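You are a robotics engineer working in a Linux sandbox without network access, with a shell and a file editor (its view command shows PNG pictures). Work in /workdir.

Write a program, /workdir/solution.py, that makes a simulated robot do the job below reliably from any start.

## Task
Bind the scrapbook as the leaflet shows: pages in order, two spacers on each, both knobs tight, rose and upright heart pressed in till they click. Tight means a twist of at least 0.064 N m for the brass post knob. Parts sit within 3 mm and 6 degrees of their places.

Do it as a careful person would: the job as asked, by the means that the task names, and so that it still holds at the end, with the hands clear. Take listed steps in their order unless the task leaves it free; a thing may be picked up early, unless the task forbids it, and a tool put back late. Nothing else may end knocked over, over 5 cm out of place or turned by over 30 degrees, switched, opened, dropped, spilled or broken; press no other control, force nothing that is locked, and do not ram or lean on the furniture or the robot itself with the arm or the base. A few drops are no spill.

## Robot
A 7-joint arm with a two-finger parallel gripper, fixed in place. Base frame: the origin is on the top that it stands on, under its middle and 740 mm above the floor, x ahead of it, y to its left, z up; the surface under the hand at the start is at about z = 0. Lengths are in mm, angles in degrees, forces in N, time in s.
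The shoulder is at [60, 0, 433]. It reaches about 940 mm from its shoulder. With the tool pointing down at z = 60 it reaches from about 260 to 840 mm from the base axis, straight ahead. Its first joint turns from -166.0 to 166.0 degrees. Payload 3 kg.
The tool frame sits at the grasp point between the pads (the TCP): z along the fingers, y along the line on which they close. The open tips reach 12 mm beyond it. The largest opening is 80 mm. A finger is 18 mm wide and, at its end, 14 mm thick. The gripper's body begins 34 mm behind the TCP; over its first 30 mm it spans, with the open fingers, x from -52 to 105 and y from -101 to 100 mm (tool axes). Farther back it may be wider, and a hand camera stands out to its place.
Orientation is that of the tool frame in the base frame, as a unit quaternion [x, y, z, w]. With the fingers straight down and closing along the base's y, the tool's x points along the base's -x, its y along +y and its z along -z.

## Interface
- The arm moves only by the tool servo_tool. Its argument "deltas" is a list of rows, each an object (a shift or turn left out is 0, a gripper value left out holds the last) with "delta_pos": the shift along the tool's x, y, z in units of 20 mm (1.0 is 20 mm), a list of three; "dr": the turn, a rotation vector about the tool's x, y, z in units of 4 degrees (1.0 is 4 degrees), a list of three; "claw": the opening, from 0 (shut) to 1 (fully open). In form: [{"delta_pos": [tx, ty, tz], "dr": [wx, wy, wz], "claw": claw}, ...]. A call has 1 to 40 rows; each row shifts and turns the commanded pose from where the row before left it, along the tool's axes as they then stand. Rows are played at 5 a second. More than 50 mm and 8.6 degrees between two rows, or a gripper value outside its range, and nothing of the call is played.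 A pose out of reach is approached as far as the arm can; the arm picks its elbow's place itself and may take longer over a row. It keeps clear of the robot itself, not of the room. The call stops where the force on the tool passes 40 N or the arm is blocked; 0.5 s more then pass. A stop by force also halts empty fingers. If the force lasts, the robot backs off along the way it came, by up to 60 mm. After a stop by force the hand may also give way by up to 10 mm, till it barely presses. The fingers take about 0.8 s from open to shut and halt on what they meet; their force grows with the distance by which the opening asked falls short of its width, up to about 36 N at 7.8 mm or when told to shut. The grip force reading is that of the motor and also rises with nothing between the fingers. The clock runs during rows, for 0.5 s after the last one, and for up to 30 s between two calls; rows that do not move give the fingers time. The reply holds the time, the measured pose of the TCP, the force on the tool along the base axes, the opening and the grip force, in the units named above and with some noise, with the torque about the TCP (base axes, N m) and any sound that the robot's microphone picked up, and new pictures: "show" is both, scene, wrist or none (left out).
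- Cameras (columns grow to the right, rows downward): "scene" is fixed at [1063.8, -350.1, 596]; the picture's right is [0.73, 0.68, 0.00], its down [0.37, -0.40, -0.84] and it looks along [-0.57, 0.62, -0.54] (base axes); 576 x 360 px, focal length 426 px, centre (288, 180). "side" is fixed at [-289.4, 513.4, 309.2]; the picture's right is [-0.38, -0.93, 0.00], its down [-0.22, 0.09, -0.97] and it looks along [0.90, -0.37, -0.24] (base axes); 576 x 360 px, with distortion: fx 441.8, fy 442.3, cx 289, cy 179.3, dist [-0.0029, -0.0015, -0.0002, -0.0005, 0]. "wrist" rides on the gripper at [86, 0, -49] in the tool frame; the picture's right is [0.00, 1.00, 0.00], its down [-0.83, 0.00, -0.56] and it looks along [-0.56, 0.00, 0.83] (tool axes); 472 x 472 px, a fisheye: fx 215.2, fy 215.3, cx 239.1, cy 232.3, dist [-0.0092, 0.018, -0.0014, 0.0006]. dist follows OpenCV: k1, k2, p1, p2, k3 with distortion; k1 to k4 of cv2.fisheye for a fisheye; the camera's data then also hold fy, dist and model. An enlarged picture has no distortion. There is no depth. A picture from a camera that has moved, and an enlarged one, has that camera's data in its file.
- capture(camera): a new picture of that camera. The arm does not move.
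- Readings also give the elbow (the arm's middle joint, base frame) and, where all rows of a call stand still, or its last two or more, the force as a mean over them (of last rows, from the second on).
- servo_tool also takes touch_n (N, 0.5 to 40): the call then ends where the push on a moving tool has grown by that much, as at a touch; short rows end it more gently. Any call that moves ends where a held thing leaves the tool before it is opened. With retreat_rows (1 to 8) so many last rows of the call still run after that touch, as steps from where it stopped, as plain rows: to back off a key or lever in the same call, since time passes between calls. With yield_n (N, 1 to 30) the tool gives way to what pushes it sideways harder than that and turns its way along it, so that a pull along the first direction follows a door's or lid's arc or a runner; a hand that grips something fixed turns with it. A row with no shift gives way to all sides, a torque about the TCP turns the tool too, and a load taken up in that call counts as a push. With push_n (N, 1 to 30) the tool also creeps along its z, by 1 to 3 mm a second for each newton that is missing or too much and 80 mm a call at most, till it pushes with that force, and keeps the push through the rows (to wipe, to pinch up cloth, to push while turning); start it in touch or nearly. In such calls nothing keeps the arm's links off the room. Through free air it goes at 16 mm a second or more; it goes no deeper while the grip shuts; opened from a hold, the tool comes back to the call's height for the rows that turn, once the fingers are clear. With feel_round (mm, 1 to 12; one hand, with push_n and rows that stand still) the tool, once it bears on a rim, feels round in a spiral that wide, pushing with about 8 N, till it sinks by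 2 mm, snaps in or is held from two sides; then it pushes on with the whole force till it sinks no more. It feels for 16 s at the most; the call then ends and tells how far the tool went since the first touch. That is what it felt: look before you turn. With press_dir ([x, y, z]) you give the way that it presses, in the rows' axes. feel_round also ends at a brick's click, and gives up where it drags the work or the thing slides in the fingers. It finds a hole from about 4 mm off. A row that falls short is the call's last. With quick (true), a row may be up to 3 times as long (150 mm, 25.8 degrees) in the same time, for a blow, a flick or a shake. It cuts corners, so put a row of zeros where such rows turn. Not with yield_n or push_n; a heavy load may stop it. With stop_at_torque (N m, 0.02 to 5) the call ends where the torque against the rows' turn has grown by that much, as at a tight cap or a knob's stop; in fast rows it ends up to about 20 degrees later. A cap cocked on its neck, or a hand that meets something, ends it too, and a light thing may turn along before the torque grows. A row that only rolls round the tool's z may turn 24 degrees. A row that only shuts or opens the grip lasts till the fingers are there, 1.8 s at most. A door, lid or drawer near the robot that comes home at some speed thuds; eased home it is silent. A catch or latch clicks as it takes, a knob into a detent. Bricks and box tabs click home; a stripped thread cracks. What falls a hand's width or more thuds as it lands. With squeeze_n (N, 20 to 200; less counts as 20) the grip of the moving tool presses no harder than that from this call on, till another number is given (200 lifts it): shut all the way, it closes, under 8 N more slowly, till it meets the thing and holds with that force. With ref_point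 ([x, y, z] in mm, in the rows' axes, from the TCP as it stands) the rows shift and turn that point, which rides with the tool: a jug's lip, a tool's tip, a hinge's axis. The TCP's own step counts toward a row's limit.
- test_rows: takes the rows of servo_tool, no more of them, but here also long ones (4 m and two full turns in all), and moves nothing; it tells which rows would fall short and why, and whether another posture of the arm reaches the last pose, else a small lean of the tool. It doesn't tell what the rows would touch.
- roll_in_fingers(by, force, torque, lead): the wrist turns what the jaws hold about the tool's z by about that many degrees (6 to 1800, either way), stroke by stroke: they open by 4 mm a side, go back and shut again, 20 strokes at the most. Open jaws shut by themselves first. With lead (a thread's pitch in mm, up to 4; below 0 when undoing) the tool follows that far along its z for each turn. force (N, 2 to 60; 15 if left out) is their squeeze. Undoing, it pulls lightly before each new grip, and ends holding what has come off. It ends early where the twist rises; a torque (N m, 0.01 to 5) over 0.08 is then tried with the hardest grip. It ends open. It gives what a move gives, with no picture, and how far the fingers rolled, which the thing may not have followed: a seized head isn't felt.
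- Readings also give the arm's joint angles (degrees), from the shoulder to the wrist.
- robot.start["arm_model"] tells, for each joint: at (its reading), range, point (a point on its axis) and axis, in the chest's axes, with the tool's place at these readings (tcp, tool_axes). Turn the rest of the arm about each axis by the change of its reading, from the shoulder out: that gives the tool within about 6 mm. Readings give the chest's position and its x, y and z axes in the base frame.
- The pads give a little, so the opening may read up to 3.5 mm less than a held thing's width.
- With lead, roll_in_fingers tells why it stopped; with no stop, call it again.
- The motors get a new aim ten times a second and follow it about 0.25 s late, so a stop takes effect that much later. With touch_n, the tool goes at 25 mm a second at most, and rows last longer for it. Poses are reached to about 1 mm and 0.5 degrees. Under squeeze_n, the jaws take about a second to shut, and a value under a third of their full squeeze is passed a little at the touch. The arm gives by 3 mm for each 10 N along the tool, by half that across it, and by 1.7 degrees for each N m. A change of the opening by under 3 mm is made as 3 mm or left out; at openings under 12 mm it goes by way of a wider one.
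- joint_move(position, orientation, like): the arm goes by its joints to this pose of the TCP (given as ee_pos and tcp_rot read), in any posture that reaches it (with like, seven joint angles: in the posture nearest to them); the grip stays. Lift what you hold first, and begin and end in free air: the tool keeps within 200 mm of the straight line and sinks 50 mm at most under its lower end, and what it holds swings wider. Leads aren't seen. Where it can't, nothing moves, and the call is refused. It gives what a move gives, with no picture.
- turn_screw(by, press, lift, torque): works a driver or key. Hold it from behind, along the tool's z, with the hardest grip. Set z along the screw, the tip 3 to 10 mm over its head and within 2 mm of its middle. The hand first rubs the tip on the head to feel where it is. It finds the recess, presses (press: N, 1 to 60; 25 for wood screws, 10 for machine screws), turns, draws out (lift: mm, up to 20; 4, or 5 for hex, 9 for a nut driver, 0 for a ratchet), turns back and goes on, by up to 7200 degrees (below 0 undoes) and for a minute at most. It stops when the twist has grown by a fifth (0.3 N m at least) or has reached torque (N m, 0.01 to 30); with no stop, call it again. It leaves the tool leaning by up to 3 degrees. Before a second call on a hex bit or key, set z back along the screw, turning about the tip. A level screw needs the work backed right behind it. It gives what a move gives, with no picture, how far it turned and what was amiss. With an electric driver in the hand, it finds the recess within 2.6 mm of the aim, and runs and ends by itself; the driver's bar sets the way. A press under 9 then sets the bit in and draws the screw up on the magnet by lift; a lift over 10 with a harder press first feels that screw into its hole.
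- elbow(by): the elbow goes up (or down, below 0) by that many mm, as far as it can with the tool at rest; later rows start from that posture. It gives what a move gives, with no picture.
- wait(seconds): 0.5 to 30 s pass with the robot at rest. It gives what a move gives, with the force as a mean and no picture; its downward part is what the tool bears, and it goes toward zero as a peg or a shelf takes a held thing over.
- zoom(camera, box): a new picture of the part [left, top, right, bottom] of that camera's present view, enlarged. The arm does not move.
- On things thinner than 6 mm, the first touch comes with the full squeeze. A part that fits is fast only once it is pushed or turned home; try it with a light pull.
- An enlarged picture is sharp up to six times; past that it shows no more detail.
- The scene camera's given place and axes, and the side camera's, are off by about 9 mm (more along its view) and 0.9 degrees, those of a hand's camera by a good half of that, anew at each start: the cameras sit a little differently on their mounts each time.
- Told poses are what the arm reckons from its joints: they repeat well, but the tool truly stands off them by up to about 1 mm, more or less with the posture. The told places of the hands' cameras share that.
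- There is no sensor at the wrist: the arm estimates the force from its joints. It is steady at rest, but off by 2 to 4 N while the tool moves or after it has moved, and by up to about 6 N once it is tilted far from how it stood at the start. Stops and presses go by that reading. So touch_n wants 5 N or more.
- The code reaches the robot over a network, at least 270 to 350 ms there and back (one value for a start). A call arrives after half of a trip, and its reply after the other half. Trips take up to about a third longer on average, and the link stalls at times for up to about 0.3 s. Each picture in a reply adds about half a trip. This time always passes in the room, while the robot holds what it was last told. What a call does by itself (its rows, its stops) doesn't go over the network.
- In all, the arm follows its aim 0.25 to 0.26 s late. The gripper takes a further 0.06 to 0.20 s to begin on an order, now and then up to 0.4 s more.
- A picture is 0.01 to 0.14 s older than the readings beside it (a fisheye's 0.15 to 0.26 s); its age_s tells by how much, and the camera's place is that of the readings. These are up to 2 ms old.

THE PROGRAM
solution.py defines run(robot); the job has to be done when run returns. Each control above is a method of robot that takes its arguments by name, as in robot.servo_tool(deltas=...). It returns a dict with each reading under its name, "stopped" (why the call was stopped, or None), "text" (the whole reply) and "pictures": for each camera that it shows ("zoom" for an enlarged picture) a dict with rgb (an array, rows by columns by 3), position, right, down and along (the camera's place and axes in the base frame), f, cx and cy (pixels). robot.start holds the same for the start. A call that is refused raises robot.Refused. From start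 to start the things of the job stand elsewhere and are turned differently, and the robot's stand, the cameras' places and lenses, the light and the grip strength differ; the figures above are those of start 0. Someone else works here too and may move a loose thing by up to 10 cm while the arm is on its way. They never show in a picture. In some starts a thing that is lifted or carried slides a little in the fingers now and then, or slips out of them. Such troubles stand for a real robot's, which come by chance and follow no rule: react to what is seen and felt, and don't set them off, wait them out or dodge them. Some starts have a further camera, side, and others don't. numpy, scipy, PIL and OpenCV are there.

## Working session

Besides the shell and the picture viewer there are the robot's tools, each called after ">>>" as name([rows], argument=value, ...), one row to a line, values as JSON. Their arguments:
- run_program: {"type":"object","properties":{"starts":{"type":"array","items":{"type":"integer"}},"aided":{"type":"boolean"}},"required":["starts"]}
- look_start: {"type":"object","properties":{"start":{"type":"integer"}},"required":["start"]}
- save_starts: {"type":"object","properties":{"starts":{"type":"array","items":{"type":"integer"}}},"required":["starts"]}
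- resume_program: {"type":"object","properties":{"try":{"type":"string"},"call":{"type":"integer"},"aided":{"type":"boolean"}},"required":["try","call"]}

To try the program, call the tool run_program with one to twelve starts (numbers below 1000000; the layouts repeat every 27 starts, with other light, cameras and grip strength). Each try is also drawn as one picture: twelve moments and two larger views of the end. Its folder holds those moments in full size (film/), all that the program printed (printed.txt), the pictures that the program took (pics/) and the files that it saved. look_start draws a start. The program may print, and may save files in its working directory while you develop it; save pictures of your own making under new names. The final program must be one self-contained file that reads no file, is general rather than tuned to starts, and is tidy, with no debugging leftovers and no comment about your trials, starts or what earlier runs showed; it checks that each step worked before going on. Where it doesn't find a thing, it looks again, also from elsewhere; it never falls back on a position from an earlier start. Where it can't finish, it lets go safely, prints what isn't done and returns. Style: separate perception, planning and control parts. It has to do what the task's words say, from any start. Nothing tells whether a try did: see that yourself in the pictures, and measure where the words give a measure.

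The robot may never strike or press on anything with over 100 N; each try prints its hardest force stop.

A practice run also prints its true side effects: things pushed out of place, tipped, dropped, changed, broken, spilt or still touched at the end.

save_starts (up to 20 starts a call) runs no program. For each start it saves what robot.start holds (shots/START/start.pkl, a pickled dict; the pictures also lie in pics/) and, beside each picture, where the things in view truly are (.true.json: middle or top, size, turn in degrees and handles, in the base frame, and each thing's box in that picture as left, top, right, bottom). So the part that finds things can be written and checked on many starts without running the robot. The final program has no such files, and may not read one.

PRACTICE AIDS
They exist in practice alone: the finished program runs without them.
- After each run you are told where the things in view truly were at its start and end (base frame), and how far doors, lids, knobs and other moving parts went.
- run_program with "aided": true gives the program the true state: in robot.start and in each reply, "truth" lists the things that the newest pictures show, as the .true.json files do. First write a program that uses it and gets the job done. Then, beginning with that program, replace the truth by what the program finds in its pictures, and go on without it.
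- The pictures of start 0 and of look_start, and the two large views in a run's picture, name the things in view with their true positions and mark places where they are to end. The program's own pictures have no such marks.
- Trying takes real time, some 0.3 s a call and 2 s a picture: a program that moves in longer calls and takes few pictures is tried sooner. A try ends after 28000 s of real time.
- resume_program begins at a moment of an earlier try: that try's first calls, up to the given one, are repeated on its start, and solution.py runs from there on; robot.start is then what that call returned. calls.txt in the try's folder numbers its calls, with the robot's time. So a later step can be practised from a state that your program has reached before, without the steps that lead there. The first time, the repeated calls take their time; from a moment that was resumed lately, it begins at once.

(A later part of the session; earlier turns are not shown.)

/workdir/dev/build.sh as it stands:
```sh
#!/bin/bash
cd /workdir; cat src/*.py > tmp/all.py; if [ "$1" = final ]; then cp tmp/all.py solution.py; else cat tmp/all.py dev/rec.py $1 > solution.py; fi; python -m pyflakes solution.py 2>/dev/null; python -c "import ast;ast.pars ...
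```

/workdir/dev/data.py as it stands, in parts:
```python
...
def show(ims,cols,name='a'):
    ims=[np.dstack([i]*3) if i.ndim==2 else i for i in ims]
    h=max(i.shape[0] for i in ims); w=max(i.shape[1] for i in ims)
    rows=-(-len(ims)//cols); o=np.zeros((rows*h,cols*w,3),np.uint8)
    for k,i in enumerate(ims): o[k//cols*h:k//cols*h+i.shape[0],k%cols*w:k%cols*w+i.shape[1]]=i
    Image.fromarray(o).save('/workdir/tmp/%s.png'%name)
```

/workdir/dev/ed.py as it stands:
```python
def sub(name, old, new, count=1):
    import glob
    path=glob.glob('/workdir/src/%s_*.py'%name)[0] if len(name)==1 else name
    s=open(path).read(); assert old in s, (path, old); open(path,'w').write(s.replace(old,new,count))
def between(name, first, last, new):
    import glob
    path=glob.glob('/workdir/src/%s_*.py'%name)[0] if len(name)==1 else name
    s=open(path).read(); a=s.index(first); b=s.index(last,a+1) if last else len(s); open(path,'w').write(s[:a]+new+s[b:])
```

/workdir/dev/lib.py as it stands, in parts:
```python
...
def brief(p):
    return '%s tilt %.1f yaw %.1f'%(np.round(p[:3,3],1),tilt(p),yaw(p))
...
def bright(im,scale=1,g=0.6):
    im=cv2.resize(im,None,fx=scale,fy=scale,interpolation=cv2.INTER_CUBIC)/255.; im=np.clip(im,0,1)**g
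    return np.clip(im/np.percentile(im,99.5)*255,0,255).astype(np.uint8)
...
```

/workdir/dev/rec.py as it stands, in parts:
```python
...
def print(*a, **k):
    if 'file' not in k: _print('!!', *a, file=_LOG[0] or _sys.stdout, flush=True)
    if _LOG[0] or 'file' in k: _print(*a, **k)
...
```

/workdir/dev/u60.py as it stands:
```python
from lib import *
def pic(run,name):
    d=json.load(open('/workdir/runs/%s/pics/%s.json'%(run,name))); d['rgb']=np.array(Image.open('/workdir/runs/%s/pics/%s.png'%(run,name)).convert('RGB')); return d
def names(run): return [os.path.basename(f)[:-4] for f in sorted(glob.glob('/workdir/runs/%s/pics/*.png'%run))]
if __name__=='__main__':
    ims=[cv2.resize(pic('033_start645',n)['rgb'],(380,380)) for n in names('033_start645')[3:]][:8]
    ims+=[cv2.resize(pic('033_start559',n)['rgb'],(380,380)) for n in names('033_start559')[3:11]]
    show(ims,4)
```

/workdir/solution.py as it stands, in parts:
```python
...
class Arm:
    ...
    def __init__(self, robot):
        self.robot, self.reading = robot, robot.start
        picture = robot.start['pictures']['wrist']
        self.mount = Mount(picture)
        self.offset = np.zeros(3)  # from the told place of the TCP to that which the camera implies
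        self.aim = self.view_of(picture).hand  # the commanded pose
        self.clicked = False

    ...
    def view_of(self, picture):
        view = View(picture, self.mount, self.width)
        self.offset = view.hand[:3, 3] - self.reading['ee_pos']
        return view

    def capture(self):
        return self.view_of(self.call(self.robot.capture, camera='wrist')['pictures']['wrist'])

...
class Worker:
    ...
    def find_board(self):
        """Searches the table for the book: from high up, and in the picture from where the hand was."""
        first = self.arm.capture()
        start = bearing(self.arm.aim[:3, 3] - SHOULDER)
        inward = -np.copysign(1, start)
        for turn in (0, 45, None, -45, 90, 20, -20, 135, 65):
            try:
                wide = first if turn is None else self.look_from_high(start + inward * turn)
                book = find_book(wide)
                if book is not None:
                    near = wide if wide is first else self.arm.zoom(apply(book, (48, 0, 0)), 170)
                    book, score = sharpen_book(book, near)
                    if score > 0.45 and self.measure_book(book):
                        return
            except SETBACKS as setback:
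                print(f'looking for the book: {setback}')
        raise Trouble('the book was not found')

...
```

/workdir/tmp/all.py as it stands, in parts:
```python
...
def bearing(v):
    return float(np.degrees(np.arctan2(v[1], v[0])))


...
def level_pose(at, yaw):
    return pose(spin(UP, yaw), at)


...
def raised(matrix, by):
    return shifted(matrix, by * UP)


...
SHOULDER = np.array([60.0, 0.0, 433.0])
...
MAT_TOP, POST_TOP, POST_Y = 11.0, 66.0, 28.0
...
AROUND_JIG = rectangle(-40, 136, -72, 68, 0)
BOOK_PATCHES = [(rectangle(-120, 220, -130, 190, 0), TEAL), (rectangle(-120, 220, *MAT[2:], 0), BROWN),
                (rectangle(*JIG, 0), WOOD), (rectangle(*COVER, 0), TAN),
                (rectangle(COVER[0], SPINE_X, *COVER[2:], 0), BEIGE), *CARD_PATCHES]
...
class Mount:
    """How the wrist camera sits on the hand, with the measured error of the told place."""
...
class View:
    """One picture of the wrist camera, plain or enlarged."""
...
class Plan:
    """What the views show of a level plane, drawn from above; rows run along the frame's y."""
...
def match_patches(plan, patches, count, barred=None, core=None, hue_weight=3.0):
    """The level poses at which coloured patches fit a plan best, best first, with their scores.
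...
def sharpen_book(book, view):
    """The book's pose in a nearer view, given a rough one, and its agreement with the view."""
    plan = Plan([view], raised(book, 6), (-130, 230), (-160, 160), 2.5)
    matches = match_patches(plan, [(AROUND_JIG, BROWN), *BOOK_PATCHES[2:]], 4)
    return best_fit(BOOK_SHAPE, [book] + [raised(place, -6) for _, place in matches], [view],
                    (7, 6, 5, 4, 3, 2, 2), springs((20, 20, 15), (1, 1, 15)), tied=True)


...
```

```bash
cd /workdir/dev; cat > u68.py <<'EOF'
from u60 import *
import multiprocessing as mp
def one(job):
    run,n,gain=job
    m=Mount(pic(run,'000_wrist')); view=View(pic(run,n),m,80)
    outward = level_pose((*SHOULDER[:2], MAT_TOP + 4), bearing(view.eye - SHOULDER))
    plan = Plan([view], outward, (50, 850), (-700, 700), 5)
    out=run+' %s gain %.1f'%(n,gain)
    P=[(c,np.minimum(np.multiply(k,gain),255)) for c,k in BOOK_PATCHES]
    for score,place in match_patches(plan, P, 1, core=AROUND_JIG):
        b,s=sharpen_book(raised(place,-4),view); out+='    %.2f %s -> %s %.2f'%(score,brief(place),brief(b),s)
    return out
with mp.Pool(2) as p:
    for r in p.imap(one,[(r,n,g) for r,n in [('035_start645','000_wrist'),('035_start645','001_wrist'),('035_start645','005_wrist'),('035_start645','030_wrist'),('035_start443','001_wrist'),('035_start443','005_wrist')] for g in (1.3,1.6)]): print(r,flush=True)
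EOF
time python u68.py
```

```text
035_start645 000_wrist gain 1.3    0.36 [476.8 138.8  15. ] tilt 0.0 yaw 6.6 -> [468.6 144.8  12.4] tilt 0.3 yaw -0.1 0.54
035_start645 000_wrist gain 1.6    0.38 [ 512.3 -437.6   15. ] tilt 0.0 yaw -53.4 -> [ 507.6 -419.7   25.7] tilt 0.3 yaw -51.1 0.21
035_start645 001_wrist gain 1.3    0.33 [ 714.4 -302.7   15. ] tilt 0.0 yaw 174.6 -> [ 720.2 -315.6   -4.7] tilt 0.9 yaw 172.8 0.18
035_start645 001_wrist gain 1.6    0.38 [ 506.9 -433.1   15. ] tilt 0.0 yaw -53.4 -> [ 499.9 -420.2   17.2] tilt 1.5 yaw -54.4 0.18
035_start645 005_wrist gain 1.3    0.36 [213.6 129.8  15. ] tilt 0.0 yaw 5.3 -> [206.1 121.8   7.9] tilt 0.5 yaw -0.1 0.34
035_start645 005_wrist gain 1.6    0.42 [473.9 139.   15. ] tilt 0.0 yaw 5.3 -> [466.7 143.5  16.1] tilt 0.7 yaw 0.2 0.31multiprocessing.pool.RemoteTraceback: 
"""
Traceback (most recent call last):
  File "/workdir/dev/u68.py", line 5, in one
    m=Mount(pic(run,'000_wrist')); view=View(pic(run,n),m,80)
                                             ~~~^^^^^^^
  File "/workdir/dev/u60.py", line 3, in pic
    d=json.load(open('/workdir/runs/%s/pics/%s.json'%(run,name))); d['rgb']=np.array(Image.open('/workdir/runs/%s/pics/%s.png'%(run,name)).convert('RGB')); return d
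                ~~~~^^^^^^^^^^^^^^^^^^^^^^^^^^^^^^^^^^^^^^^^^^^^
FileNotFoundError: [Errno 2] No such file or directory: '/workdir/runs/035_start645/pics/030_wrist.json'
"""

The above exception was the direct cause of the following exception:

Traceback (most recent call last):
  File "/workdir/dev/u68.py", line 14, in <module>
    for r in p.imap(one,[(r,n,g) for r,n in [('035_start645','000_wrist'),('035_start645','001_wrist'),('035_start645','005_wrist'),('035_start645','030_wrist'),('035_start443','001_wrist'),('035_start443','005_wrist')] for g in (1.3,1.6)]): print(r,flush=True)
             ~~~~~~^^^^^^^^^^^^^^^^^^^^^^^^^^^^^^^^^^^^^^^^^^^^^^^^^^^^^^^^^^^^^^^^^^^^^^^^^^^^^^^^^^^^^^^^^^^^^^^^^^^^^^^^^^^^^^^^^^^^^^^^^^^^^^^^^^^^^^^^^^^^^^^^^^^^^^^^^^^^^^^^^^^^^^^^^^^^^^^^^^^^^^^^^^^^^^^^^^^^^^^^^^^^^^^^^^^^^^^^^^^^^
FileNotFoundError: [Errno 2] No such file or directory: '/workdir/runs/035_start645/pics/030_wrist.json'

real	0m12.020s
user	0m22.574s
sys	0m0.163s
```

```bash
cd /workdir/dev; cat > p13.py <<'EOF'
from ed import *
sub('g','''        self.aim = self.view_of(picture).hand  # the commanded pose
''','''        self.first_view = self.view_of(picture)
        self.aim = self.first_view.hand  # the commanded pose
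''')
sub('h','''        """Searches the table for the book: from high up, and in the picture from where the hand was."""
        first = self.arm.capture()
        start = bearing(self.arm.aim[:3, 3] - SHOULDER)
''','''        """Searches the table for the book: from high up, and in the picture from where the hand was."""
        first, start = self.arm.first_view, bearing(self.arm.aim[:3, 3] - SHOULDER)
''')
EOF
python p13.py; cd ..; dev/build.sh final; cp solution.py tmp/final_2.py; python -c "import runpy; runpy.run_path('solution.py')"; awk 'length>105' src/*.py; diff tmp/final_1.py tmp/final_2.py
```

```text
2352 solution.py
12a13
> from scipy.optimize import least_squares
755c756
<     """The book's rough pose in a wide view from high up, or None."""
---
>     """The book's rough pose in a wide view, or None."""
759c760
<     return raised(place, -4) if score > 0.4 else None
---
>     return raised(place, -4) if score > 0.3 else None
766c767
<     return best_fit(BOOK_SHAPE, [raised(place, -6) for _, place in matches], [view],
---
>     return best_fit(BOOK_SHAPE, [book] + [raised(place, -6) for _, place in matches], [view],
769a771,796
> Sighting = namedtuple('Sighting', 'view place score')  # the place is in the camera's frame
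> 
> 
> def sight_book(book, view):
>     place, score = sharpen_book(book, view)
>     return Sighting(view, np.linalg.inv(view.camera) @ place, score)
> 
> 
> def reconcile(mount, sightings):
>     """Roughly finds the camera's error that brings sightings of the book together, and its pose."""
>     best = max(sightings, key=lambda one: one.score)
>     clear = [one for one in sightings if one.score > 0.8 * best.score]
>     start, corners = best.view.camera @ best.place, rectangle(*JIG, 0)
> 
>     def take(values):
>         mount.error = pose(spin(values[6:], 1), values[3:6])
>         return level_pose((*values[:2], MAT_TOP), values[2])
> 
>     def misfit(values):
>         book = take(values)
>         gaps = [apply(one.view.camera @ one.place, corners) - apply(book, corners) for one in clear]
>         return np.r_[np.ravel(gaps), values[3:6] / 8, values[6:]]
> 
>     return take(least_squares(misfit, [*start[:2, 3], yaw(start), *np.zeros(6)], loss='soft_l1').x)
> 
> 
1621c1648,1649
<         self.aim = self.view_of(picture).hand  # the commanded pose
---
>         self.first_view = self.view_of(picture)
>         self.aim = self.first_view.hand  # the commanded pose
1748c1776
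< PRESS_FORCES = {HEART: (12, 17, 22, 27, 32), ROSE: (10, 14, 18, 22)}
---
> PRESS_FORCES = {HEART: (12, 17, 22, 26, 30), ROSE: (10, 14, 18, 22)}
1804,1808c1832,1835
<         """Searches the table for the book from high up, with the hand drawn in from any walls."""
<         start = bearing(self.arm.aim[:3, 3] - SHOULDER)
<         for turn in (0, 45, -45, 90, 20, -20, 135, 65):
<             around = np.clip(start - np.copysign(1, start) * turn, -130, 130)
<             high = pose(hand_axes(around + 180, 15), SHOULDER + spin(UP, around) @ (340, 0, 17))
---
>         """Searches the table for the book: from high up, and in the picture from where the hand was."""
>         first, start = self.arm.first_view, bearing(self.arm.aim[:3, 3] - SHOULDER)
>         inward = -np.copysign(1, start)
>         for turn in (0, 45, None, -45, 90, 20, -20, 135, 65):
1810,1815c1837,1838
<                 self.arm.lift(max(5, 360 - self.arm.aim[2, 3]))
<                 if self.arm.reaches(swing(self.arm.aim, high)):
<                     self.run_along(swing(self.arm.aim, high), FULL_OPENING)
<                 else:
<                     self.arm.jump(high)
<                 book = find_book(self.arm.capture())
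---
>                 wide = first if turn is None else self.look_from_high(start + inward * turn)
>                 book = find_book(wide)
1817c1840,1841
<                     book, score = sharpen_book(book, self.arm.zoom(apply(book, (48, 0, 0)), 170))
---
>                     near = wide if wide is first else self.arm.zoom(apply(book, (48, 0, 0)), 170)
>                     book, score = sharpen_book(book, near)
1823a1848,1858
>     def look_from_high(self, around):
>         """A wide view in some direction from the arm, with the hand drawn in from any walls."""
>         around = np.clip(around, -130, 130)
>         high = pose(hand_axes(around + 180, 15), SHOULDER + spin(UP, around) @ (340, 0, 17))
>         self.arm.lift(max(5, 360 - self.arm.aim[2, 3]))
>         if self.arm.reaches(swing(self.arm.aim, high)):
>             self.run_along(swing(self.arm.aim, high), FULL_OPENING)
>         else:
>             self.arm.jump(high)
>         return self.arm.capture()
> 
1826c1861
<         self.scene, views = Scene(book), []
---
>         self.scene, sightings = Scene(book), []
1831,1838c1866,1870
<             views.append(self.look(apply(book, (44, 0, 10)), 88, slant, distance, around + twist, pitch))
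<             if len(views) == 1:
<                 book, _ = sharpen_book(book, views[0])
<                 drop = MAT_TOP - book[2, 3]
<                 book = level_pose(book[:3, 3] + drop * UP, yaw(book))
<                 self.arm.mount.error = self.arm.mount.error @ pose(at=drop * views[0].camera[2, :3])
<             book = calibrate(self.arm.mount, BOOK_SHAPE, book, views, (7, 5, 4, 3, 2, 1.5))
<         book = calibrate(self.arm.mount, BOOK_SHAPE, book, views, (1.5, 1, 1, 0.7, 0.7))
---
>             view = self.look(apply(book, (44, 0, 10)), 88, slant, distance, around + twist, pitch)
>             sightings.append(sight_book(book, view))
>             book = reconcile(self.arm.mount, sightings)
>         views = [one.view for one in sightings]
>         book = calibrate(self.arm.mount, BOOK_SHAPE, book, views, (3, 2, 2, 1.5, 1.5, 1, 1, 0.7, 0.7))
```

>>> run_program(starts=[811,840,868,896,925,954,982,1011,1040,1069,1100,1133])

```text
start 811: the program ran to its end; ended at 1333 s after 726 calls; force stops 0; side effects: none; picture: runs/036_start811/film.png
truly, at the start (base frame, mm): pink album page middle [264.0, 261.0, 16.0], turned 0.0 degrees; pearl spacer middle [543.0, 10.0, 4.0], turned -55.0 degrees; pearl spacer middle [396.0, 79.0, 15.0], turned -155.0 degrees; green album page middle [811.0, 118.0, 16.0], turned -174.0 degrees; pearl spacer middle [378.0, 325.0, 15.0], turned -153.0 degrees; pearl spacer middle [373.0, 282.0, 15.0], turned 177.0 degrees; yellow album page middle [264.0, 133.0, 16.0], turned 0.0 degrees; pearl spacer middle [425.0, 247.0, 15.0], turned 57.0 degrees; pearl spacer middle [376.0, 251.0, 15.0], turned -26.0 degrees; blue album page middle [829.0, 294.0, 16.0], turned -73.0 degrees; pearl spacer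 middle [299.0, 342.0, 7.0], turned 3.0 degrees; pearl spacer middle [354.0, 181.0, 15.0], turned -9.0 degrees; front cover middle [532.0, 266.0, 17.0], turned -177.0 degrees; brass post knob middle [632.0, 49.0, 12.0], turned 59.0 degrees; brass post knob middle [635.0, 145.0, 19.0], turned -86.0 degrees; red paper rose middle [649.0, 225.0, 28.0], turned 0.0 degrees
truly, at the end (base frame, mm): pink album page middle [527.0, 145.0, 28.0], turned 0.0 degrees; pearl spacer middle [472.0, 173.0, 61.0], turned -41.0 degrees; pearl spacer middle [472.0, 173.0, 29.0], turned -139.0 degrees; green album page middle [526.0, 145.0, 39.0], turned 0.0 degrees; pearl spacer middle [472.0, 117.0, 29.0], turned -176.0 degrees; pearl spacer middle [472.0, 117.0, 50.0], turned 146.0 degrees; yellow album page middle [526.0, 144.0, 49.0], turned -1.0 degrees; pearl spacer middle [473.0, 117.0, 40.0], turned 44.0 degrees; pearl spacer middle [472.0, 173.0, 50.0], turned -38.0 degrees; blue album page middle [526.0, 145.0, 60.0], turned -1.0 degrees; pearl spacer middle [472.0, 117.0, 61.0], turned -12.0 degrees; pearl spacer middle [472.0, 173.0, 40.0], turned -18.0 degrees; front cover middle [520.0, 146.0, 71.0], turned 0.0 degrees; brass post knob middle [472.0, 173.0, 77.0], turned 152.0 degrees; brass post knob middle [472.0, 117.0, 77.0], turned -105.0 degrees; red paper rose middle [533.0, 134.0, 81.0], turned 0.0 degrees
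The scrapbook is bound.

start 840: the program ran to its end; ended at 1472 s after 843 calls; force stops 0; side effects: none; picture: runs/036_start840/film.png
truly, at the start (base frame, mm): pink album page middle [314.0, 211.0, 16.0], turned 0.0 degrees; pearl spacer middle [437.0, -26.0, 4.0], turned -176.0 degrees; pearl spacer middle [671.0, -81.0, 4.0], turned -180.0 degrees; green album page middle [842.0, 1.0, 15.0], turned -141.0 degrees; pearl spacer middle [427.0, 273.0, 15.0], turned -143.0 degrees; pearl spacer middle [428.0, 165.0, 15.0], turned 148.0 degrees; yellow album page middle [296.0, 97.0, 16.0], turned -172.0 degrees; pearl spacer middle [276.0, 290.0, 4.0], turned -119.0 degrees; pearl spacer middle [391.0, 305.0, 7.0], turned 6.0 degrees; blue album page middle [869.0, 221.0, 16.0], turned -142.0 degrees; pearl spacer middle [463.0, 182.0, 15.0], turned 111.0 degrees; pearl spacer middle [483.0, 287.0, 8.0], turned 50.0 degrees; front cover middle [570.0, 221.0, 17.0], turned 0.0 degrees; brass post knob middle [681.0, 31.0, 19.0], turned 60.0 degrees; brass post knob middle [698.0, 110.0, 19.0], turned 0.0 degrees; red paper rose middle [677.0, 180.0, 22.0], turned 96.0 degrees
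truly, at the end (base frame, mm): pink album page middle [576.0, 95.0, 28.0], turned 1.0 degrees; pearl spacer middle [523.0, 67.0, 50.0], turned -157.0 degrees; pearl spacer middle [523.0, 123.0, 61.0], turned -156.0 degrees; green album page middle [576.0, 95.0, 39.0], turned 0.0 degrees; pearl spacer middle [522.0, 66.0, 29.0], turned -176.0 degrees; pearl spacer middle [522.0, 123.0, 40.0], turned 138.0 degrees; yellow album page middle [576.0, 95.0, 49.0], turned 1.0 degrees; pearl spacer middle [523.0, 67.0, 61.0], turned 112.0 degrees; blue album page middle [577.0, 95.0, 60.0], turned 0.0 degrees; pearl spacer middle [523.0, 68.0, 40.0], turned 93.0 degrees; front cover middle [571.0, 94.0, 71.0], turned 0.0 degrees; brass post knob middle [522.0, 123.0, 77.0], turned 121.0 degrees; brass post knob middle [522.0, 67.0, 77.0], turned -41.0 degrees; red paper rose middle [582.0, 83.0, 81.0], turned 122.0 degrees; heart charm middle [583.0, 115.0, 77.0], turned 0.0 degrees; back cover middle [570.0, 95.0, 45.0], turned 0.0 degrees
lower spacer on the blue page: no spacer was found
rose: the fingers did not close on the rose
The scrapbook is bound.

start 868: the program ran to its end; ended at 1413 s after 778 calls; force stops 0; side effects: none; picture: runs/036_start868/film.png
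truly, at the start (base frame, mm): pink album page middle [314.0, 311.0, 16.0], turned 0.0 degrees; pearl spacer middle [419.0, 73.0, 4.0], turned 103.0 degrees; pearl spacer middle [545.0, 63.0, 4.0], turned -49.0 degrees; green album page middle [868.0, 141.0, 16.0], turned -2.0 degrees; pearl spacer middle [413.0, 232.0, 15.0], turned -67.0 degrees; pearl spacer middle [661.0, 224.0, 15.0], turned 129.0 degrees; yellow album page middle [314.0, 183.0, 16.0], turned 0.0 degrees; pearl spacer middle [449.0, 340.0, 15.0], turned 26.0 degrees; pearl spacer middle [447.0, 203.0, 15.0], turned 22.0 degrees; blue album page middle [831.0, 320.0, 16.0], turned -83.0 degrees; pearl spacer middle [281.0, 408.0, 4.0], turned 111.0 degrees; pearl spacer middle [329.0, 398.0, 4.0], turned -44.0 degrees; front cover middle [570.0, 321.0, 17.0], turned 0.0 degrees; brass post knob middle [698.0, 155.0, 19.0], turned 0.0 degrees; brass post knob middle [698.0, 210.0, 19.0], turned 0.0 degrees; red paper rose middle [699.0, 275.0, 28.0], turned 0.0 degrees
truly, at the end (base frame, mm): pink album page middle [577.0, 195.0, 28.0], turned 1.0 degrees; pearl spacer middle [523.0, 167.0, 50.0], turned 114.0 degrees; pearl spacer middle [523.0, 222.0, 61.0], turned -28.0 degrees; green album page middle [577.0, 195.0, 39.0], turned 0.0 degrees; pearl spacer middle [522.0, 167.0, 29.0], turned -83.0 degrees; pearl spacer middle [523.0, 223.0, 40.0], turned 131.0 degrees; yellow album page middle [577.0, 195.0, 49.0], turned 1.0 degrees; pearl spacer middle [523.0, 222.0, 50.0], turned 6.0 degrees; pearl spacer middle [523.0, 223.0, 29.0], turned 23.0 degrees; blue album page middle [577.0, 195.0, 60.0], turned 0.0 degrees; pearl spacer middle [523.0, 167.0, 40.0], turned -74.0 degrees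; front cover middle [571.0, 195.0, 71.0], turned 0.0 degrees; brass post knob middle [523.0, 166.0, 77.0], turned -19.0 degrees; brass post knob middle [523.0, 222.0, 77.0], turned -20.0 degrees; red paper rose middle [583.0, 183.0, 81.0], turned 1.0 degrees; heart charm middle [583.0, 215.0, 77.0], turned -1.0 degrees
lower spacer on the blue page: stopped in row 5: the held thing left the tool; the commanded pose is now the measured one
front cover: the front cover is not where it was
The scrapbook is bound.

start 896: the program ran to its end; ended at 1604 s after 924 calls; force stops 2, the hardest at 40 N; side effects: none; picture: runs/036_start896/film.png
truly, at the start (base frame, mm): pink album page middle [803.0, -388.0, 16.0], turned -162.0 degrees; pearl spacer middle [566.0, -111.0, 4.0], turned -50.0 degrees; pearl spacer middle [407.0, -136.0, 4.0], turned -32.0 degrees; green album page middle [215.0, -163.0, 16.0], turned -43.0 degrees; pearl spacer middle [594.0, -406.0, 15.0], turned -70.0 degrees; pearl spacer middle [666.0, -416.0, 15.0], turned 156.0 degrees; yellow album page middle [794.0, -233.0, 16.0], turned -75.0 degrees; pearl spacer middle [617.0, -238.0, 15.0], turned 175.0 degrees; pearl spacer middle [604.0, -277.0, 15.0], turned -24.0 degrees; blue album page middle [154.0, -437.0, 15.0], turned -48.0 degrees; pearl spacer middle [700.0, -300.0, 15.0], turned 98.0 degrees; pearl spacer middle [697.0, -361.0, 15.0], turned -19.0 degrees; front cover middle [480.0, -371.0, 17.0], turned -180.0 degrees; brass post knob middle [374.0, -198.0, 19.0], turned -149.0 degrees; brass post knob middle [367.0, -272.0, 19.0], turned 76.0 degrees; red paper rose middle [351.0, -325.0, 28.0], turned 180.0 degrees
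truly, at the end (base frame, mm): pink album page middle [475.0, -244.0, 28.0], turned 180.0 degrees; pearl spacer middle [529.0, -216.0, 61.0], turned -62.0 degrees; green album page middle [475.0, -244.0, 39.0], turned -180.0 degrees; pearl spacer middle [529.0, -217.0, 50.0], turned -54.0 degrees; pearl spacer middle [528.0, -272.0, 29.0], turned -138.0 degrees; yellow album page middle [475.0, -244.0, 49.0], turned 180.0 degrees; pearl spacer middle [529.0, -272.0, 50.0], turned 171.0 degrees; pearl spacer middle [529.0, -216.0, 29.0], turned -26.0 degrees; blue album page middle [475.0, -243.0, 60.0], turned 179.0 degrees; pearl spacer middle [528.0, -216.0, 40.0], turned 90.0 degrees; pearl spacer middle [529.0, -273.0, 40.0], turned -24.0 degrees; front cover middle [481.0, -244.0, 71.0], turned 179.0 degrees; brass post knob middle [528.0, -217.0, 77.0], turned 83.0 degrees; brass post knob middle [528.0, -273.0, 77.0], turned 87.0 degrees; red paper rose middle [468.0, -233.0, 81.0], turned -164.0 degrees; heart charm middle [469.0, -264.0, 77.0], turned 179.0 degrees
upper spacer on the pink page: the fingers met something on their way to the spacer
The scrapbook is bound.

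start 925: the program ran to its end; ended at 1402 s after 808 calls; force stops 1, the hardest at 40 N; side effects: none; picture: runs/036_start925/film.png
truly, at the start (base frame, mm): pink album page middle [166.0, 356.0, 16.0], turned -172.0 degrees; pearl spacer middle [358.0, 213.0, 15.0], turned -121.0 degrees; pearl spacer middle [261.0, 149.0, 7.0], turned 168.0 degrees; green album page middle [792.0, 203.0, 16.0], turned -35.0 degrees; pearl spacer middle [382.0, 410.0, 15.0], turned 101.0 degrees; pearl spacer middle [377.0, 249.0, 15.0], turned 50.0 degrees; yellow album page middle [214.0, 233.0, 16.0], turned 0.0 degrees; pearl spacer middle [285.0, 332.0, 15.0], turned -143.0 degrees; pearl spacer middle [333.0, 416.0, 15.0], turned -70.0 degrees; blue album page middle [777.0, 359.0, 16.0], turned 24.0 degrees; pearl spacer middle [564.0, 276.0, 15.0], turned 42.0 degrees; pearl spacer middle [329.0, 286.0, 15.0], turned -18.0 degrees; front cover middle [470.0, 371.0, 17.0], turned 0.0 degrees; brass post knob middle [597.0, 140.0, 11.0], turned -1.0 degrees; brass post knob middle [598.0, 260.0, 19.0], turned 0.0 degrees; red paper rose middle [599.0, 325.0, 28.0], turned 0.0 degrees
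truly, at the end (base frame, mm): pink album page middle [477.0, 245.0, 28.0], turned -1.0 degrees; pearl spacer middle [423.0, 273.0, 29.0], turned -126.0 degrees; pearl spacer middle [423.0, 217.0, 61.0], turned 143.0 degrees; green album page middle [477.0, 245.0, 39.0], turned 0.0 degrees; pearl spacer middle [423.0, 273.0, 61.0], turned 50.0 degrees; pearl spacer middle [422.0, 217.0, 29.0], turned 45.0 degrees; yellow album page middle [477.0, 246.0, 49.0], turned 0.0 degrees; pearl spacer middle [423.0, 273.0, 50.0], turned -163.0 degrees; pearl spacer middle [423.0, 217.0, 40.0], turned -102.0 degrees; blue album page middle [477.0, 245.0, 60.0], turned 0.0 degrees; pearl spacer middle [423.0, 274.0, 40.0], turned 43.0 degrees; pearl spacer middle [423.0, 217.0, 50.0], turned -29.0 degrees; front cover middle [471.0, 246.0, 71.0], turned 0.0 degrees; brass post knob middle [422.0, 217.0, 77.0], turned 32.0 degrees; brass post knob middle [423.0, 273.0, 77.0], turned -9.0 degrees; red paper rose middle [483.0, 234.0, 81.0], turned 1.0 degrees
lower spacer on the yellow page: stopped in row 7: the held thing left the tool; the commanded pose is now the measured one
The scrapbook is bound.

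start 954: the program ran to its end; ended at 1298 s after 721 calls; force stops 0; side effects: none; picture: runs/036_start954/film.png
truly, at the start (base frame, mm): pink album page middle [214.0, 261.0, 16.0], turned 0.0 degrees; pearl spacer middle [366.0, -7.0, 4.0], turned -111.0 degrees; pearl spacer middle [483.0, 5.0, 4.0], turned 176.0 degrees; green album page middle [743.0, 65.0, 16.0], turned -114.0 degrees; pearl spacer middle [373.0, 230.0, 15.0], turned -100.0 degrees; pearl spacer middle [379.0, 177.0, 15.0], turned -113.0 degrees; yellow album page middle [214.0, 133.0, 16.0], turned 0.0 degrees; pearl spacer middle [264.0, 342.0, 7.0], turned -13.0 degrees; pearl spacer middle [365.0, 143.0, 15.0], turned -146.0 degrees; blue album page middle [744.0, 288.0, 16.0], turned 89.0 degrees; pearl spacer middle [345.0, 263.0, 15.0], turned -125.0 degrees; pearl spacer middle [322.0, 301.0, 15.0], turned -115.0 degrees; front cover middle [470.0, 271.0, 17.0], turned 0.0 degrees; brass post knob middle [822.0, 225.0, 11.0], turned 65.0 degrees; brass post knob middle [598.0, 160.0, 19.0], turned 0.0 degrees; red paper rose middle [609.0, 213.0, 22.0], turned -62.0 degrees
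truly, at the end (base frame, mm): pink album page middle [477.0, 144.0, 28.0], turned 0.0 degrees; pearl spacer middle [422.0, 117.0, 50.0], turned -96.0 degrees; pearl spacer middle [422.0, 117.0, 61.0], turned -168.0 degrees; green album page middle [476.0, 144.0, 39.0], turned -1.0 degrees; pearl spacer middle [422.0, 117.0, 40.0], turned -115.0 degrees; pearl spacer middle [423.0, 173.0, 29.0], turned -113.0 degrees; yellow album page middle [476.0, 144.0, 49.0], turned 0.0 degrees; pearl spacer middle [423.0, 173.0, 61.0], turned 128.0 degrees; pearl spacer middle [423.0, 173.0, 50.0], turned -138.0 degrees; blue album page middle [477.0, 145.0, 60.0], turned 0.0 degrees; pearl spacer middle [423.0, 173.0, 40.0], turned -145.0 degrees; pearl spacer middle [422.0, 117.0, 29.0], turned -145.0 degrees; front cover middle [471.0, 145.0, 71.0], turned 0.0 degrees; brass post knob middle [422.0, 117.0, 77.0], turned 26.0 degrees; brass post knob middle [423.0, 173.0, 77.0], turned -1.0 degrees; red paper rose middle [483.0, 132.0, 81.0], turned -73.0 degrees
lower spacer on the blue page: the fingers did not close on the spacer
The scrapbook is bound.

start 982: the program ran to its end; ended at 1817 s after 1040 calls; force stops 0; side effects: none; picture: runs/036_start982/film.png
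truly, at the start (base frame, mm): pink album page middle [255.0, 372.0, 16.0], turned 174.0 degrees; pearl spacer middle [454.0, 41.0, 4.0], turned -144.0 degrees; pearl spacer middle [626.0, 59.0, 4.0], turned 31.0 degrees; green album page middle [877.0, 120.0, 16.0], turned -87.0 degrees; pearl spacer middle [418.0, 220.0, 15.0], turned 0.0 degrees; pearl spacer middle [350.0, 355.0, 15.0], turned 99.0 degrees; yellow album page middle [314.0, 183.0, 16.0], turned 0.0 degrees; pearl spacer middle [466.0, 314.0, 15.0], turned 82.0 degrees; pearl spacer middle [378.0, 317.0, 15.0], turned -102.0 degrees; blue album page middle [823.0, 323.0, 16.0], turned -138.0 degrees; pearl spacer middle [297.0, 282.0, 15.0], turned -10.0 degrees; pearl spacer middle [665.0, 390.0, 7.0], turned -174.0 degrees; front cover middle [570.0, 321.0, 17.0], turned 0.0 degrees; brass post knob middle [698.0, 155.0, 19.0], turned 0.0 degrees; brass post knob middle [698.0, 210.0, 19.0], turned 0.0 degrees; red paper rose middle [699.0, 275.0, 28.0], turned 0.0 degrees
truly, at the end (base frame, mm): pink album page middle [577.0, 194.0, 28.0], turned 0.0 degrees; pearl spacer middle [523.0, 167.0, 50.0], turned -125.0 degrees; pearl spacer middle [523.0, 167.0, 61.0], turned 42.0 degrees; green album page middle [577.0, 195.0, 39.0], turned 0.0 degrees; pearl spacer middle [523.0, 168.0, 29.0], turned -9.0 degrees; pearl spacer middle [523.0, 223.0, 29.0], turned 73.0 degrees; yellow album page middle [577.0, 195.0, 49.0], turned 0.0 degrees; pearl spacer middle [523.0, 167.0, 40.0], turned 61.0 degrees; pearl spacer middle [523.0, 222.0, 40.0], turned -125.0 degrees; blue album page middle [577.0, 194.0, 60.0], turned 0.0 degrees; pearl spacer middle [523.0, 223.0, 61.0], turned -41.0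 degrees; pearl spacer middle [523.0, 223.0, 50.0], turned -157.0 degrees; front cover middle [571.0, 196.0, 71.0], turned 1.0 degrees; brass post knob middle [523.0, 223.0, 77.0], turned -13.0 degrees; brass post knob middle [522.0, 167.0, 77.0], turned -19.0 degrees; red paper rose middle [583.0, 185.0, 81.0], turned 1.0 degrees
heart: no way was found to take the heart
heart: no way was found to take the heart
heart: no way was found to take the heart
heart: no way was found to take the heart
heart: no way was found to take the heart
heart: no way was found to take the heart
heart: no way was found to take the heart
heart: no way was found to take the heart
heart: no way was found to take the heart
The scrapbook is bound.

start 1011: the program ran to its end; ended at 1425 s after 771 calls; force stops 0; side effects: none; picture: runs/036_start1011/film.png
truly, at the start (base frame, mm): pink album page middle [803.0, 268.0, 16.0], turned 126.0 degrees; pearl spacer middle [421.0, 186.0, 15.0], turned -150.0 degrees; pearl spacer middle [412.0, 233.0, 4.0], turned 160.0 degrees; green album page middle [273.0, 71.0, 14.0], turned -117.0 degrees; pearl spacer middle [639.0, 161.0, 15.0], turned 41.0 degrees; pearl spacer middle [605.0, 223.0, 15.0], turned -135.0 degrees; yellow album page middle [685.0, 356.0, 16.0], turned -135.0 degrees; pearl spacer middle [764.0, 143.0, 4.0], turned -158.0 degrees; pearl spacer middle [505.0, 49.0, 15.0], turned 99.0 degrees; blue album page middle [432.0, -186.0, 15.0], turned -14.0 degrees; pearl spacer middle [730.0, 183.0, 15.0], turned 169.0 degrees; pearl spacer middle [699.0, 119.0, 15.0], turned 159.0 degrees; front cover middle [602.0, 77.0, 17.0], turned -135.0 degrees; brass post knob middle [448.0, 64.0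, 19.0], turned 129.0 degrees; brass post knob middle [367.0, -88.0, 19.0], turned -116.0 degrees; red paper rose middle [479.0, 18.0, 28.0], turned -135.0 degrees
truly, at the end (base frame, mm): pink album page middle [509.0, 162.0, 28.0], turned -135.0 degrees; pearl spacer middle [567.0, 180.0, 29.0], turned -158.0 degrees; pearl spacer middle [567.0, 180.0, 61.0], turned 144.0 degrees; green album page middle [510.0, 161.0, 39.0], turned -135.0 degrees; pearl spacer middle [528.0, 220.0, 40.0], turned 57.0 degrees; pearl spacer middle [566.0, 180.0, 40.0], turned -135.0 degrees; yellow album page middle [509.0, 162.0, 49.0], turned -134.0 degrees; pearl spacer middle [527.0, 220.0, 50.0], turned -146.0 degrees; pearl spacer middle [528.0, 220.0, 29.0], turned 110.0 degrees; blue album page middle [509.0, 162.0, 60.0], turned -135.0 degrees; pearl spacer middle [527.0, 219.0, 61.0], turned 176.0 degrees; pearl spacer middle [567.0, 181.0, 50.0], turned 171.0 degrees; front cover middle [514.0, 165.0, 71.0], turned -134.0 degrees; brass post knob middle [527.0, 220.0, 77.0], turned 146.0 degrees; brass post knob middle [567.0, 180.0, 77.0], turned -71.0 degrees; red paper rose middle [497.0, 164.0, 81.0], turned -118.0 degrees
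lower spacer on the blue page: no spacer was found
The scrapbook is bound.

start 1040: the program ran to its end; ended at 1795 s after 1083 calls; force stops 0; side effects: none; picture: runs/036_start1040/film.png
truly, at the start (base frame, mm): pink album page middle [196.0, 332.0, 16.0], turned 14.0 degrees; pearl spacer middle [373.0, 24.0, 4.0], turned 13.0 degrees; pearl spacer middle [563.0, 7.0, 4.0], turned 0.0 degrees; green album page middle [861.0, 96.0, 16.0], turned 4.0 degrees; pearl spacer middle [413.0, 254.0, 15.0], turned -116.0 degrees; pearl spacer middle [433.0, 171.0, 15.0], turned -55.0 degrees; yellow album page middle [264.0, 133.0, 16.0], turned 0.0 degrees; pearl spacer middle [368.0, 220.0, 15.0], turned 0.0 degrees; pearl spacer middle [372.0, 182.0, 15.0], turned 33.0 degrees; blue album page middle [832.0, 292.0, 16.0], turned 12.0 degrees; pearl spacer middle [423.0, 289.0, 15.0], turned 18.0 degrees; pearl spacer middle [369.0, 310.0, 15.0], turned 132.0 degrees; front cover middle [520.0, 271.0, 17.0], turned 0.0 degrees; brass post knob middle [633.0, 121.0, 19.0], turned -75.0 degrees; brass post knob middle [648.0, 160.0, 19.0], turned 0.0 degrees; red paper rose middle [649.0, 225.0, 28.0], turned 0.0 degrees
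truly, at the end (base frame, mm): pink album page middle [525.0, 144.0, 28.0], turned 0.0 degrees; pearl spacer middle [473.0, 173.0, 61.0], turned 24.0 degrees; pearl spacer middle [471.0, 117.0, 61.0], turned 9.0 degrees; green album page middle [526.0, 144.0, 39.0], turned 0.0 degrees; pearl spacer middle [472.0, 116.0, 51.0], turned -137.0 degrees; pearl spacer middle [472.0, 117.0, 29.0], turned -68.0 degrees; yellow album page middle [526.0, 144.0, 49.0], turned -1.0 degrees; pearl spacer middle [472.0, 172.0, 51.0], turned -3.0 degrees; pearl spacer middle [472.0, 173.0, 40.0], turned 26.0 degrees; blue album page middle [526.0, 145.0, 60.0], turned 0.0 degrees; pearl spacer middle [472.0, 116.0, 40.0], turned -9.0 degrees; pearl spacer middle [472.0, 173.0, 30.0], turned 117.0 degrees; front cover middle [524.0, 202.0, 52.0], turned -1.0 degrees; brass post knob middle [633.0, 121.0, 19.0], turned -75.0 degrees; brass post knob middle [648.0, 160.0, 19.0], turned 0.0 degrees; red paper rose middle [649.0, 225.0, 28.0], turned 0.0 degrees
front cover: stopped in row 6: the held thing left the tool; the commanded pose is now the measured one
front cover: no front cover was found
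front cover: no front cover was found
front cover: no front cover was found
front cover: no front cover was found
front cover: no front cover was found
front cover: no front cover was found
front cover: no front cover was found
front cover: no front cover was found
front cover: no front cover was found
front cover: no front cover was found
front cover: no front cover was found
front cover: no front cover was found
front cover: no front cover was found
front cover: no front cover was found
front cover: no front cover was found
Stopped: too many tries. Not done: front cover, upper knob, lower knob, heart, rose.

start 1069: the program ran to its end; ended at 1430 s after 863 calls; force stops 0; side effects: none; picture: runs/036_start1069/film.png
truly, at the start (base frame, mm): pink album page middle [823.0, 282.0, 16.0], turned -147.0 degrees; pearl spacer middle [427.0, 195.0, 15.0], turned -155.0 degrees; pearl spacer middle [496.0, 283.0, 7.0], turned -135.0 degrees; green album page middle [280.0, 54.0, 16.0], turned 4.0 degrees; pearl spacer middle [638.0, 256.0, 15.0], turned -135.0 degrees; pearl spacer middle [744.0, 219.0, 15.0], turned -163.0 degrees; yellow album page middle [685.0, 356.0, 16.0], turned -135.0 degrees; pearl spacer middle [720.0, 161.0, 15.0], turned -16.0 degrees; pearl spacer middle [575.0, -21.0, 15.0], turned 57.0 degrees; blue album page middle [377.0, -191.0, 15.0], turned 156.0 degrees; pearl spacer middle [766.0, 130.0, 4.0], turned 59.0 degrees; pearl spacer middle [692.0, 202.0, 15.0], turned -105.0 degrees; front cover middle [602.0, 77.0, 17.0], turned -135.0 degrees; brass post knob middle [366.0, 136.0, 19.0], turned -34.0 degrees; brass post knob middle [443.0, -3.0, 19.0], turned 29.0 degrees; red paper rose middle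 [420.0, -87.0, 23.0], turned 36.0 degrees
truly, at the end (base frame, mm): pink album page middle [510.0, 162.0, 28.0], turned -135.0 degrees; pearl spacer middle [567.0, 180.0, 50.0], turned -159.0 degrees; pearl spacer middle [528.0, 220.0, 61.0], turned 145.0 degrees; green album page middle [509.0, 162.0, 39.0], turned -135.0 degrees; pearl spacer middle [528.0, 220.0, 40.0], turned -115.0 degrees; pearl spacer middle [568.0, 180.0, 29.0], turned -160.0 degrees; yellow album page middle [509.0, 162.0, 49.0], turned -135.0 degrees; pearl spacer middle [527.0, 220.0, 50.0], turned -2.0 degrees; pearl spacer middle [567.0, 180.0, 40.0], turned 72.0 degrees; blue album page middle [510.0, 162.0, 60.0], turned -135.0 degrees; pearl spacer middle [568.0, 180.0, 61.0], turned 74.0 degrees; pearl spacer middle [528.0, 220.0, 29.0], turned -103.0 degrees; front cover middle [514.0, 166.0, 71.0], turned -135.0 degrees; brass post knob middle [567.0, 180.0, 77.0], turned -91.0 degrees; brass post knob middle [527.0, 220.0, 77.0], turned 59.0 degrees; red paper rose middle [497.0, 167.0, 81.0], turned 62.0 degrees
The scrapbook is bound.

start 1100: the program ran to its end; ended at 1329 s after 744 calls; force stops 0; side effects: none; picture: runs/036_start1100/film.png
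truly, at the start (base frame, mm): pink album page middle [193.0, 382.0, 16.0], turned 4.0 degrees; pearl spacer middle [474.0, 122.0, 4.0], turned 168.0 degrees; pearl spacer middle [390.0, 183.0, 15.0], turned 60.0 degrees; green album page middle [784.0, 200.0, 16.0], turned 87.0 degrees; pearl spacer middle [431.0, 234.0, 15.0], turned 26.0 degrees; pearl spacer middle [414.0, 270.0, 15.0], turned 0.0 degrees; yellow album page middle [264.0, 233.0, 16.0], turned 0.0 degrees; pearl spacer middle [318.0, 351.0, 15.0], turned 104.0 degrees; pearl spacer middle [433.0, 413.0, 15.0], turned -152.0 degrees; blue album page middle [798.0, 385.0, 16.0], turned -18.0 degrees; pearl spacer middle [387.0, 409.0, 15.0], turned -51.0 degrees; pearl spacer middle [368.0, 289.0, 15.0], turned 18.0 degrees; front cover middle [520.0, 371.0, 17.0], turned 0.0 degrees; brass post knob middle [648.0, 205.0, 19.0], turned 0.0 degrees; brass post knob middle [622.0, 250.0, 19.0], turned 178.0 degrees; red paper rose middle [649.0, 325.0, 28.0], turned 0.0 degrees
truly, at the end (base frame, mm): pink album page middle [526.0, 244.0, 28.0], turned -1.0 degrees; pearl spacer middle [472.0, 217.0, 61.0], turned -177.0 degrees; pearl spacer middle [473.0, 273.0, 50.0], turned 58.0 degrees; green album page middle [526.0, 244.0, 39.0], turned 0.0 degrees; pearl spacer middle [472.0, 217.0, 40.0], turned 22.0 degrees; pearl spacer middle [472.0, 217.0, 29.0], turned -19.0 degrees; yellow album page middle [526.0, 245.0, 49.0], turned 0.0 degrees; pearl spacer middle [472.0, 217.0, 50.0], turned 73.0 degrees; pearl spacer middle [473.0, 273.0, 29.0], turned -172.0 degrees; blue album page middle [527.0, 245.0, 60.0], turned 0.0 degrees; pearl spacer middle [473.0, 273.0, 40.0], turned -70.0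 degrees; pearl spacer middle [473.0, 273.0, 61.0], turned 36.0 degrees; front cover middle [521.0, 246.0, 71.0], turned 1.0 degrees; brass post knob middle [472.0, 217.0, 77.0], turned -14.0 degrees; brass post knob middle [473.0, 273.0, 77.0], turned 171.0 degrees; red paper rose middle [533.0, 235.0, 81.0], turned 3.0 degrees
yellow page: the yellow page is not where it was
The scrapbook is bound.

start 1133: the program ran to its end; ended at 1679 s after 968 calls; force stops 0; side effects: none; picture: runs/036_start1133/film.png
truly, at the start (base frame, mm): pink album page middle [240.0, 251.0, 16.0], turned 59.0 degrees; pearl spacer middle [450.0, 24.0, 15.0], turned 21.0 degrees; pearl spacer middle [603.0, -15.0, 7.0], turned 131.0 degrees; green album page middle [874.0, 25.0, 16.0], turned 22.0 degrees; pearl spacer middle [377.0, 263.0, 15.0], turned -115.0 degrees; pearl spacer middle [366.0, 208.0, 15.0], turned 102.0 degrees; yellow album page middle [349.0, 91.0, 16.0], turned -1.0 degrees; pearl spacer middle [655.0, 167.0, 15.0], turned 91.0 degrees; pearl spacer middle [666.0, 291.0, 7.0], turned -177.0 degrees; blue album page middle [856.0, 187.0, 16.0], turned 75.0 degrees; pearl spacer middle [232.0, 148.0, 15.0], turned -174.0 degrees; pearl spacer middle [415.0, 248.0, 15.0], turned -102.0 degrees; front cover middle [570.0, 221.0, 17.0], turned 0.0 degrees; brass post knob middle [698.0, 55.0, 19.0], turned 0.0 degrees; brass post knob middle [698.0, 110.0, 19.0], turned 0.0 degrees; red paper rose middle [715.0, 181.0, 22.0], turned 2.0 degrees
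truly, at the end (base frame, mm): pink album page middle [577.0, 94.0, 28.0], turned 0.0 degrees; pearl spacer middle [522.0, 66.0, 40.0], turned 19.0 degrees; pearl spacer middle [523.0, 66.0, 61.0], turned 153.0 degrees; green album page middle [576.0, 94.0, 39.0], turned -1.0 degrees; pearl spacer middle [523.0, 122.0, 29.0], turned -145.0 degrees; pearl spacer middle [522.0, 122.0, 50.0], turned 89.0 degrees; yellow album page middle [577.0, 94.0, 49.0], turned 0.0 degrees; pearl spacer middle [522.0, 122.0, 40.0], turned 80.0 degrees; pearl spacer middle [523.0, 122.0, 61.0], turned -127.0 degrees; blue album page middle [576.0, 95.0, 60.0], turned 0.0 degrees; pearl spacer middle [522.0, 66.0, 29.0], turned 150.0 degrees; pearl spacer middle [523.0, 66.0, 50.0], turned -158.0 degrees; front cover middle [571.0, 95.0, 71.0], turned 0.0 degrees; brass post knob middle [522.0, 123.0, 77.0], turned -33.0 degrees; brass post knob middle [522.0, 67.0, 77.0], turned -42.0 degrees; red paper rose middle [583.0, 83.0, 81.0], turned 33.0 degrees
upper spacer on the green page: stopped in row 4: the held thing left the tool; the commanded pose is now the measured one
blue page: a blue page is not where it was
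lower spacer on the blue page: no spacer was found
The scrapbook is bound.
```

```bash
cd /workdir/dev; cat > u69.py <<'EOF'
from u60 import *
ims=[]
for s in (811,840,868,896,925,954,982,1011,1040,1069,1100,1133):
    run='036_start%d'%s; N=[n for n in names(run)]
    N.sort(key=lambda n:int(n.split('_')[0]))
    im=bright(cv2.resize(pic(run,N[-2])['rgb'],(400,400)),1,0.8); cv2.putText(im,str(s),(4,18),0,.6,(0,0,255),2); ims.append(im)
show(ims,4)
EOF
python u69.py
```

```text
(no output)
```

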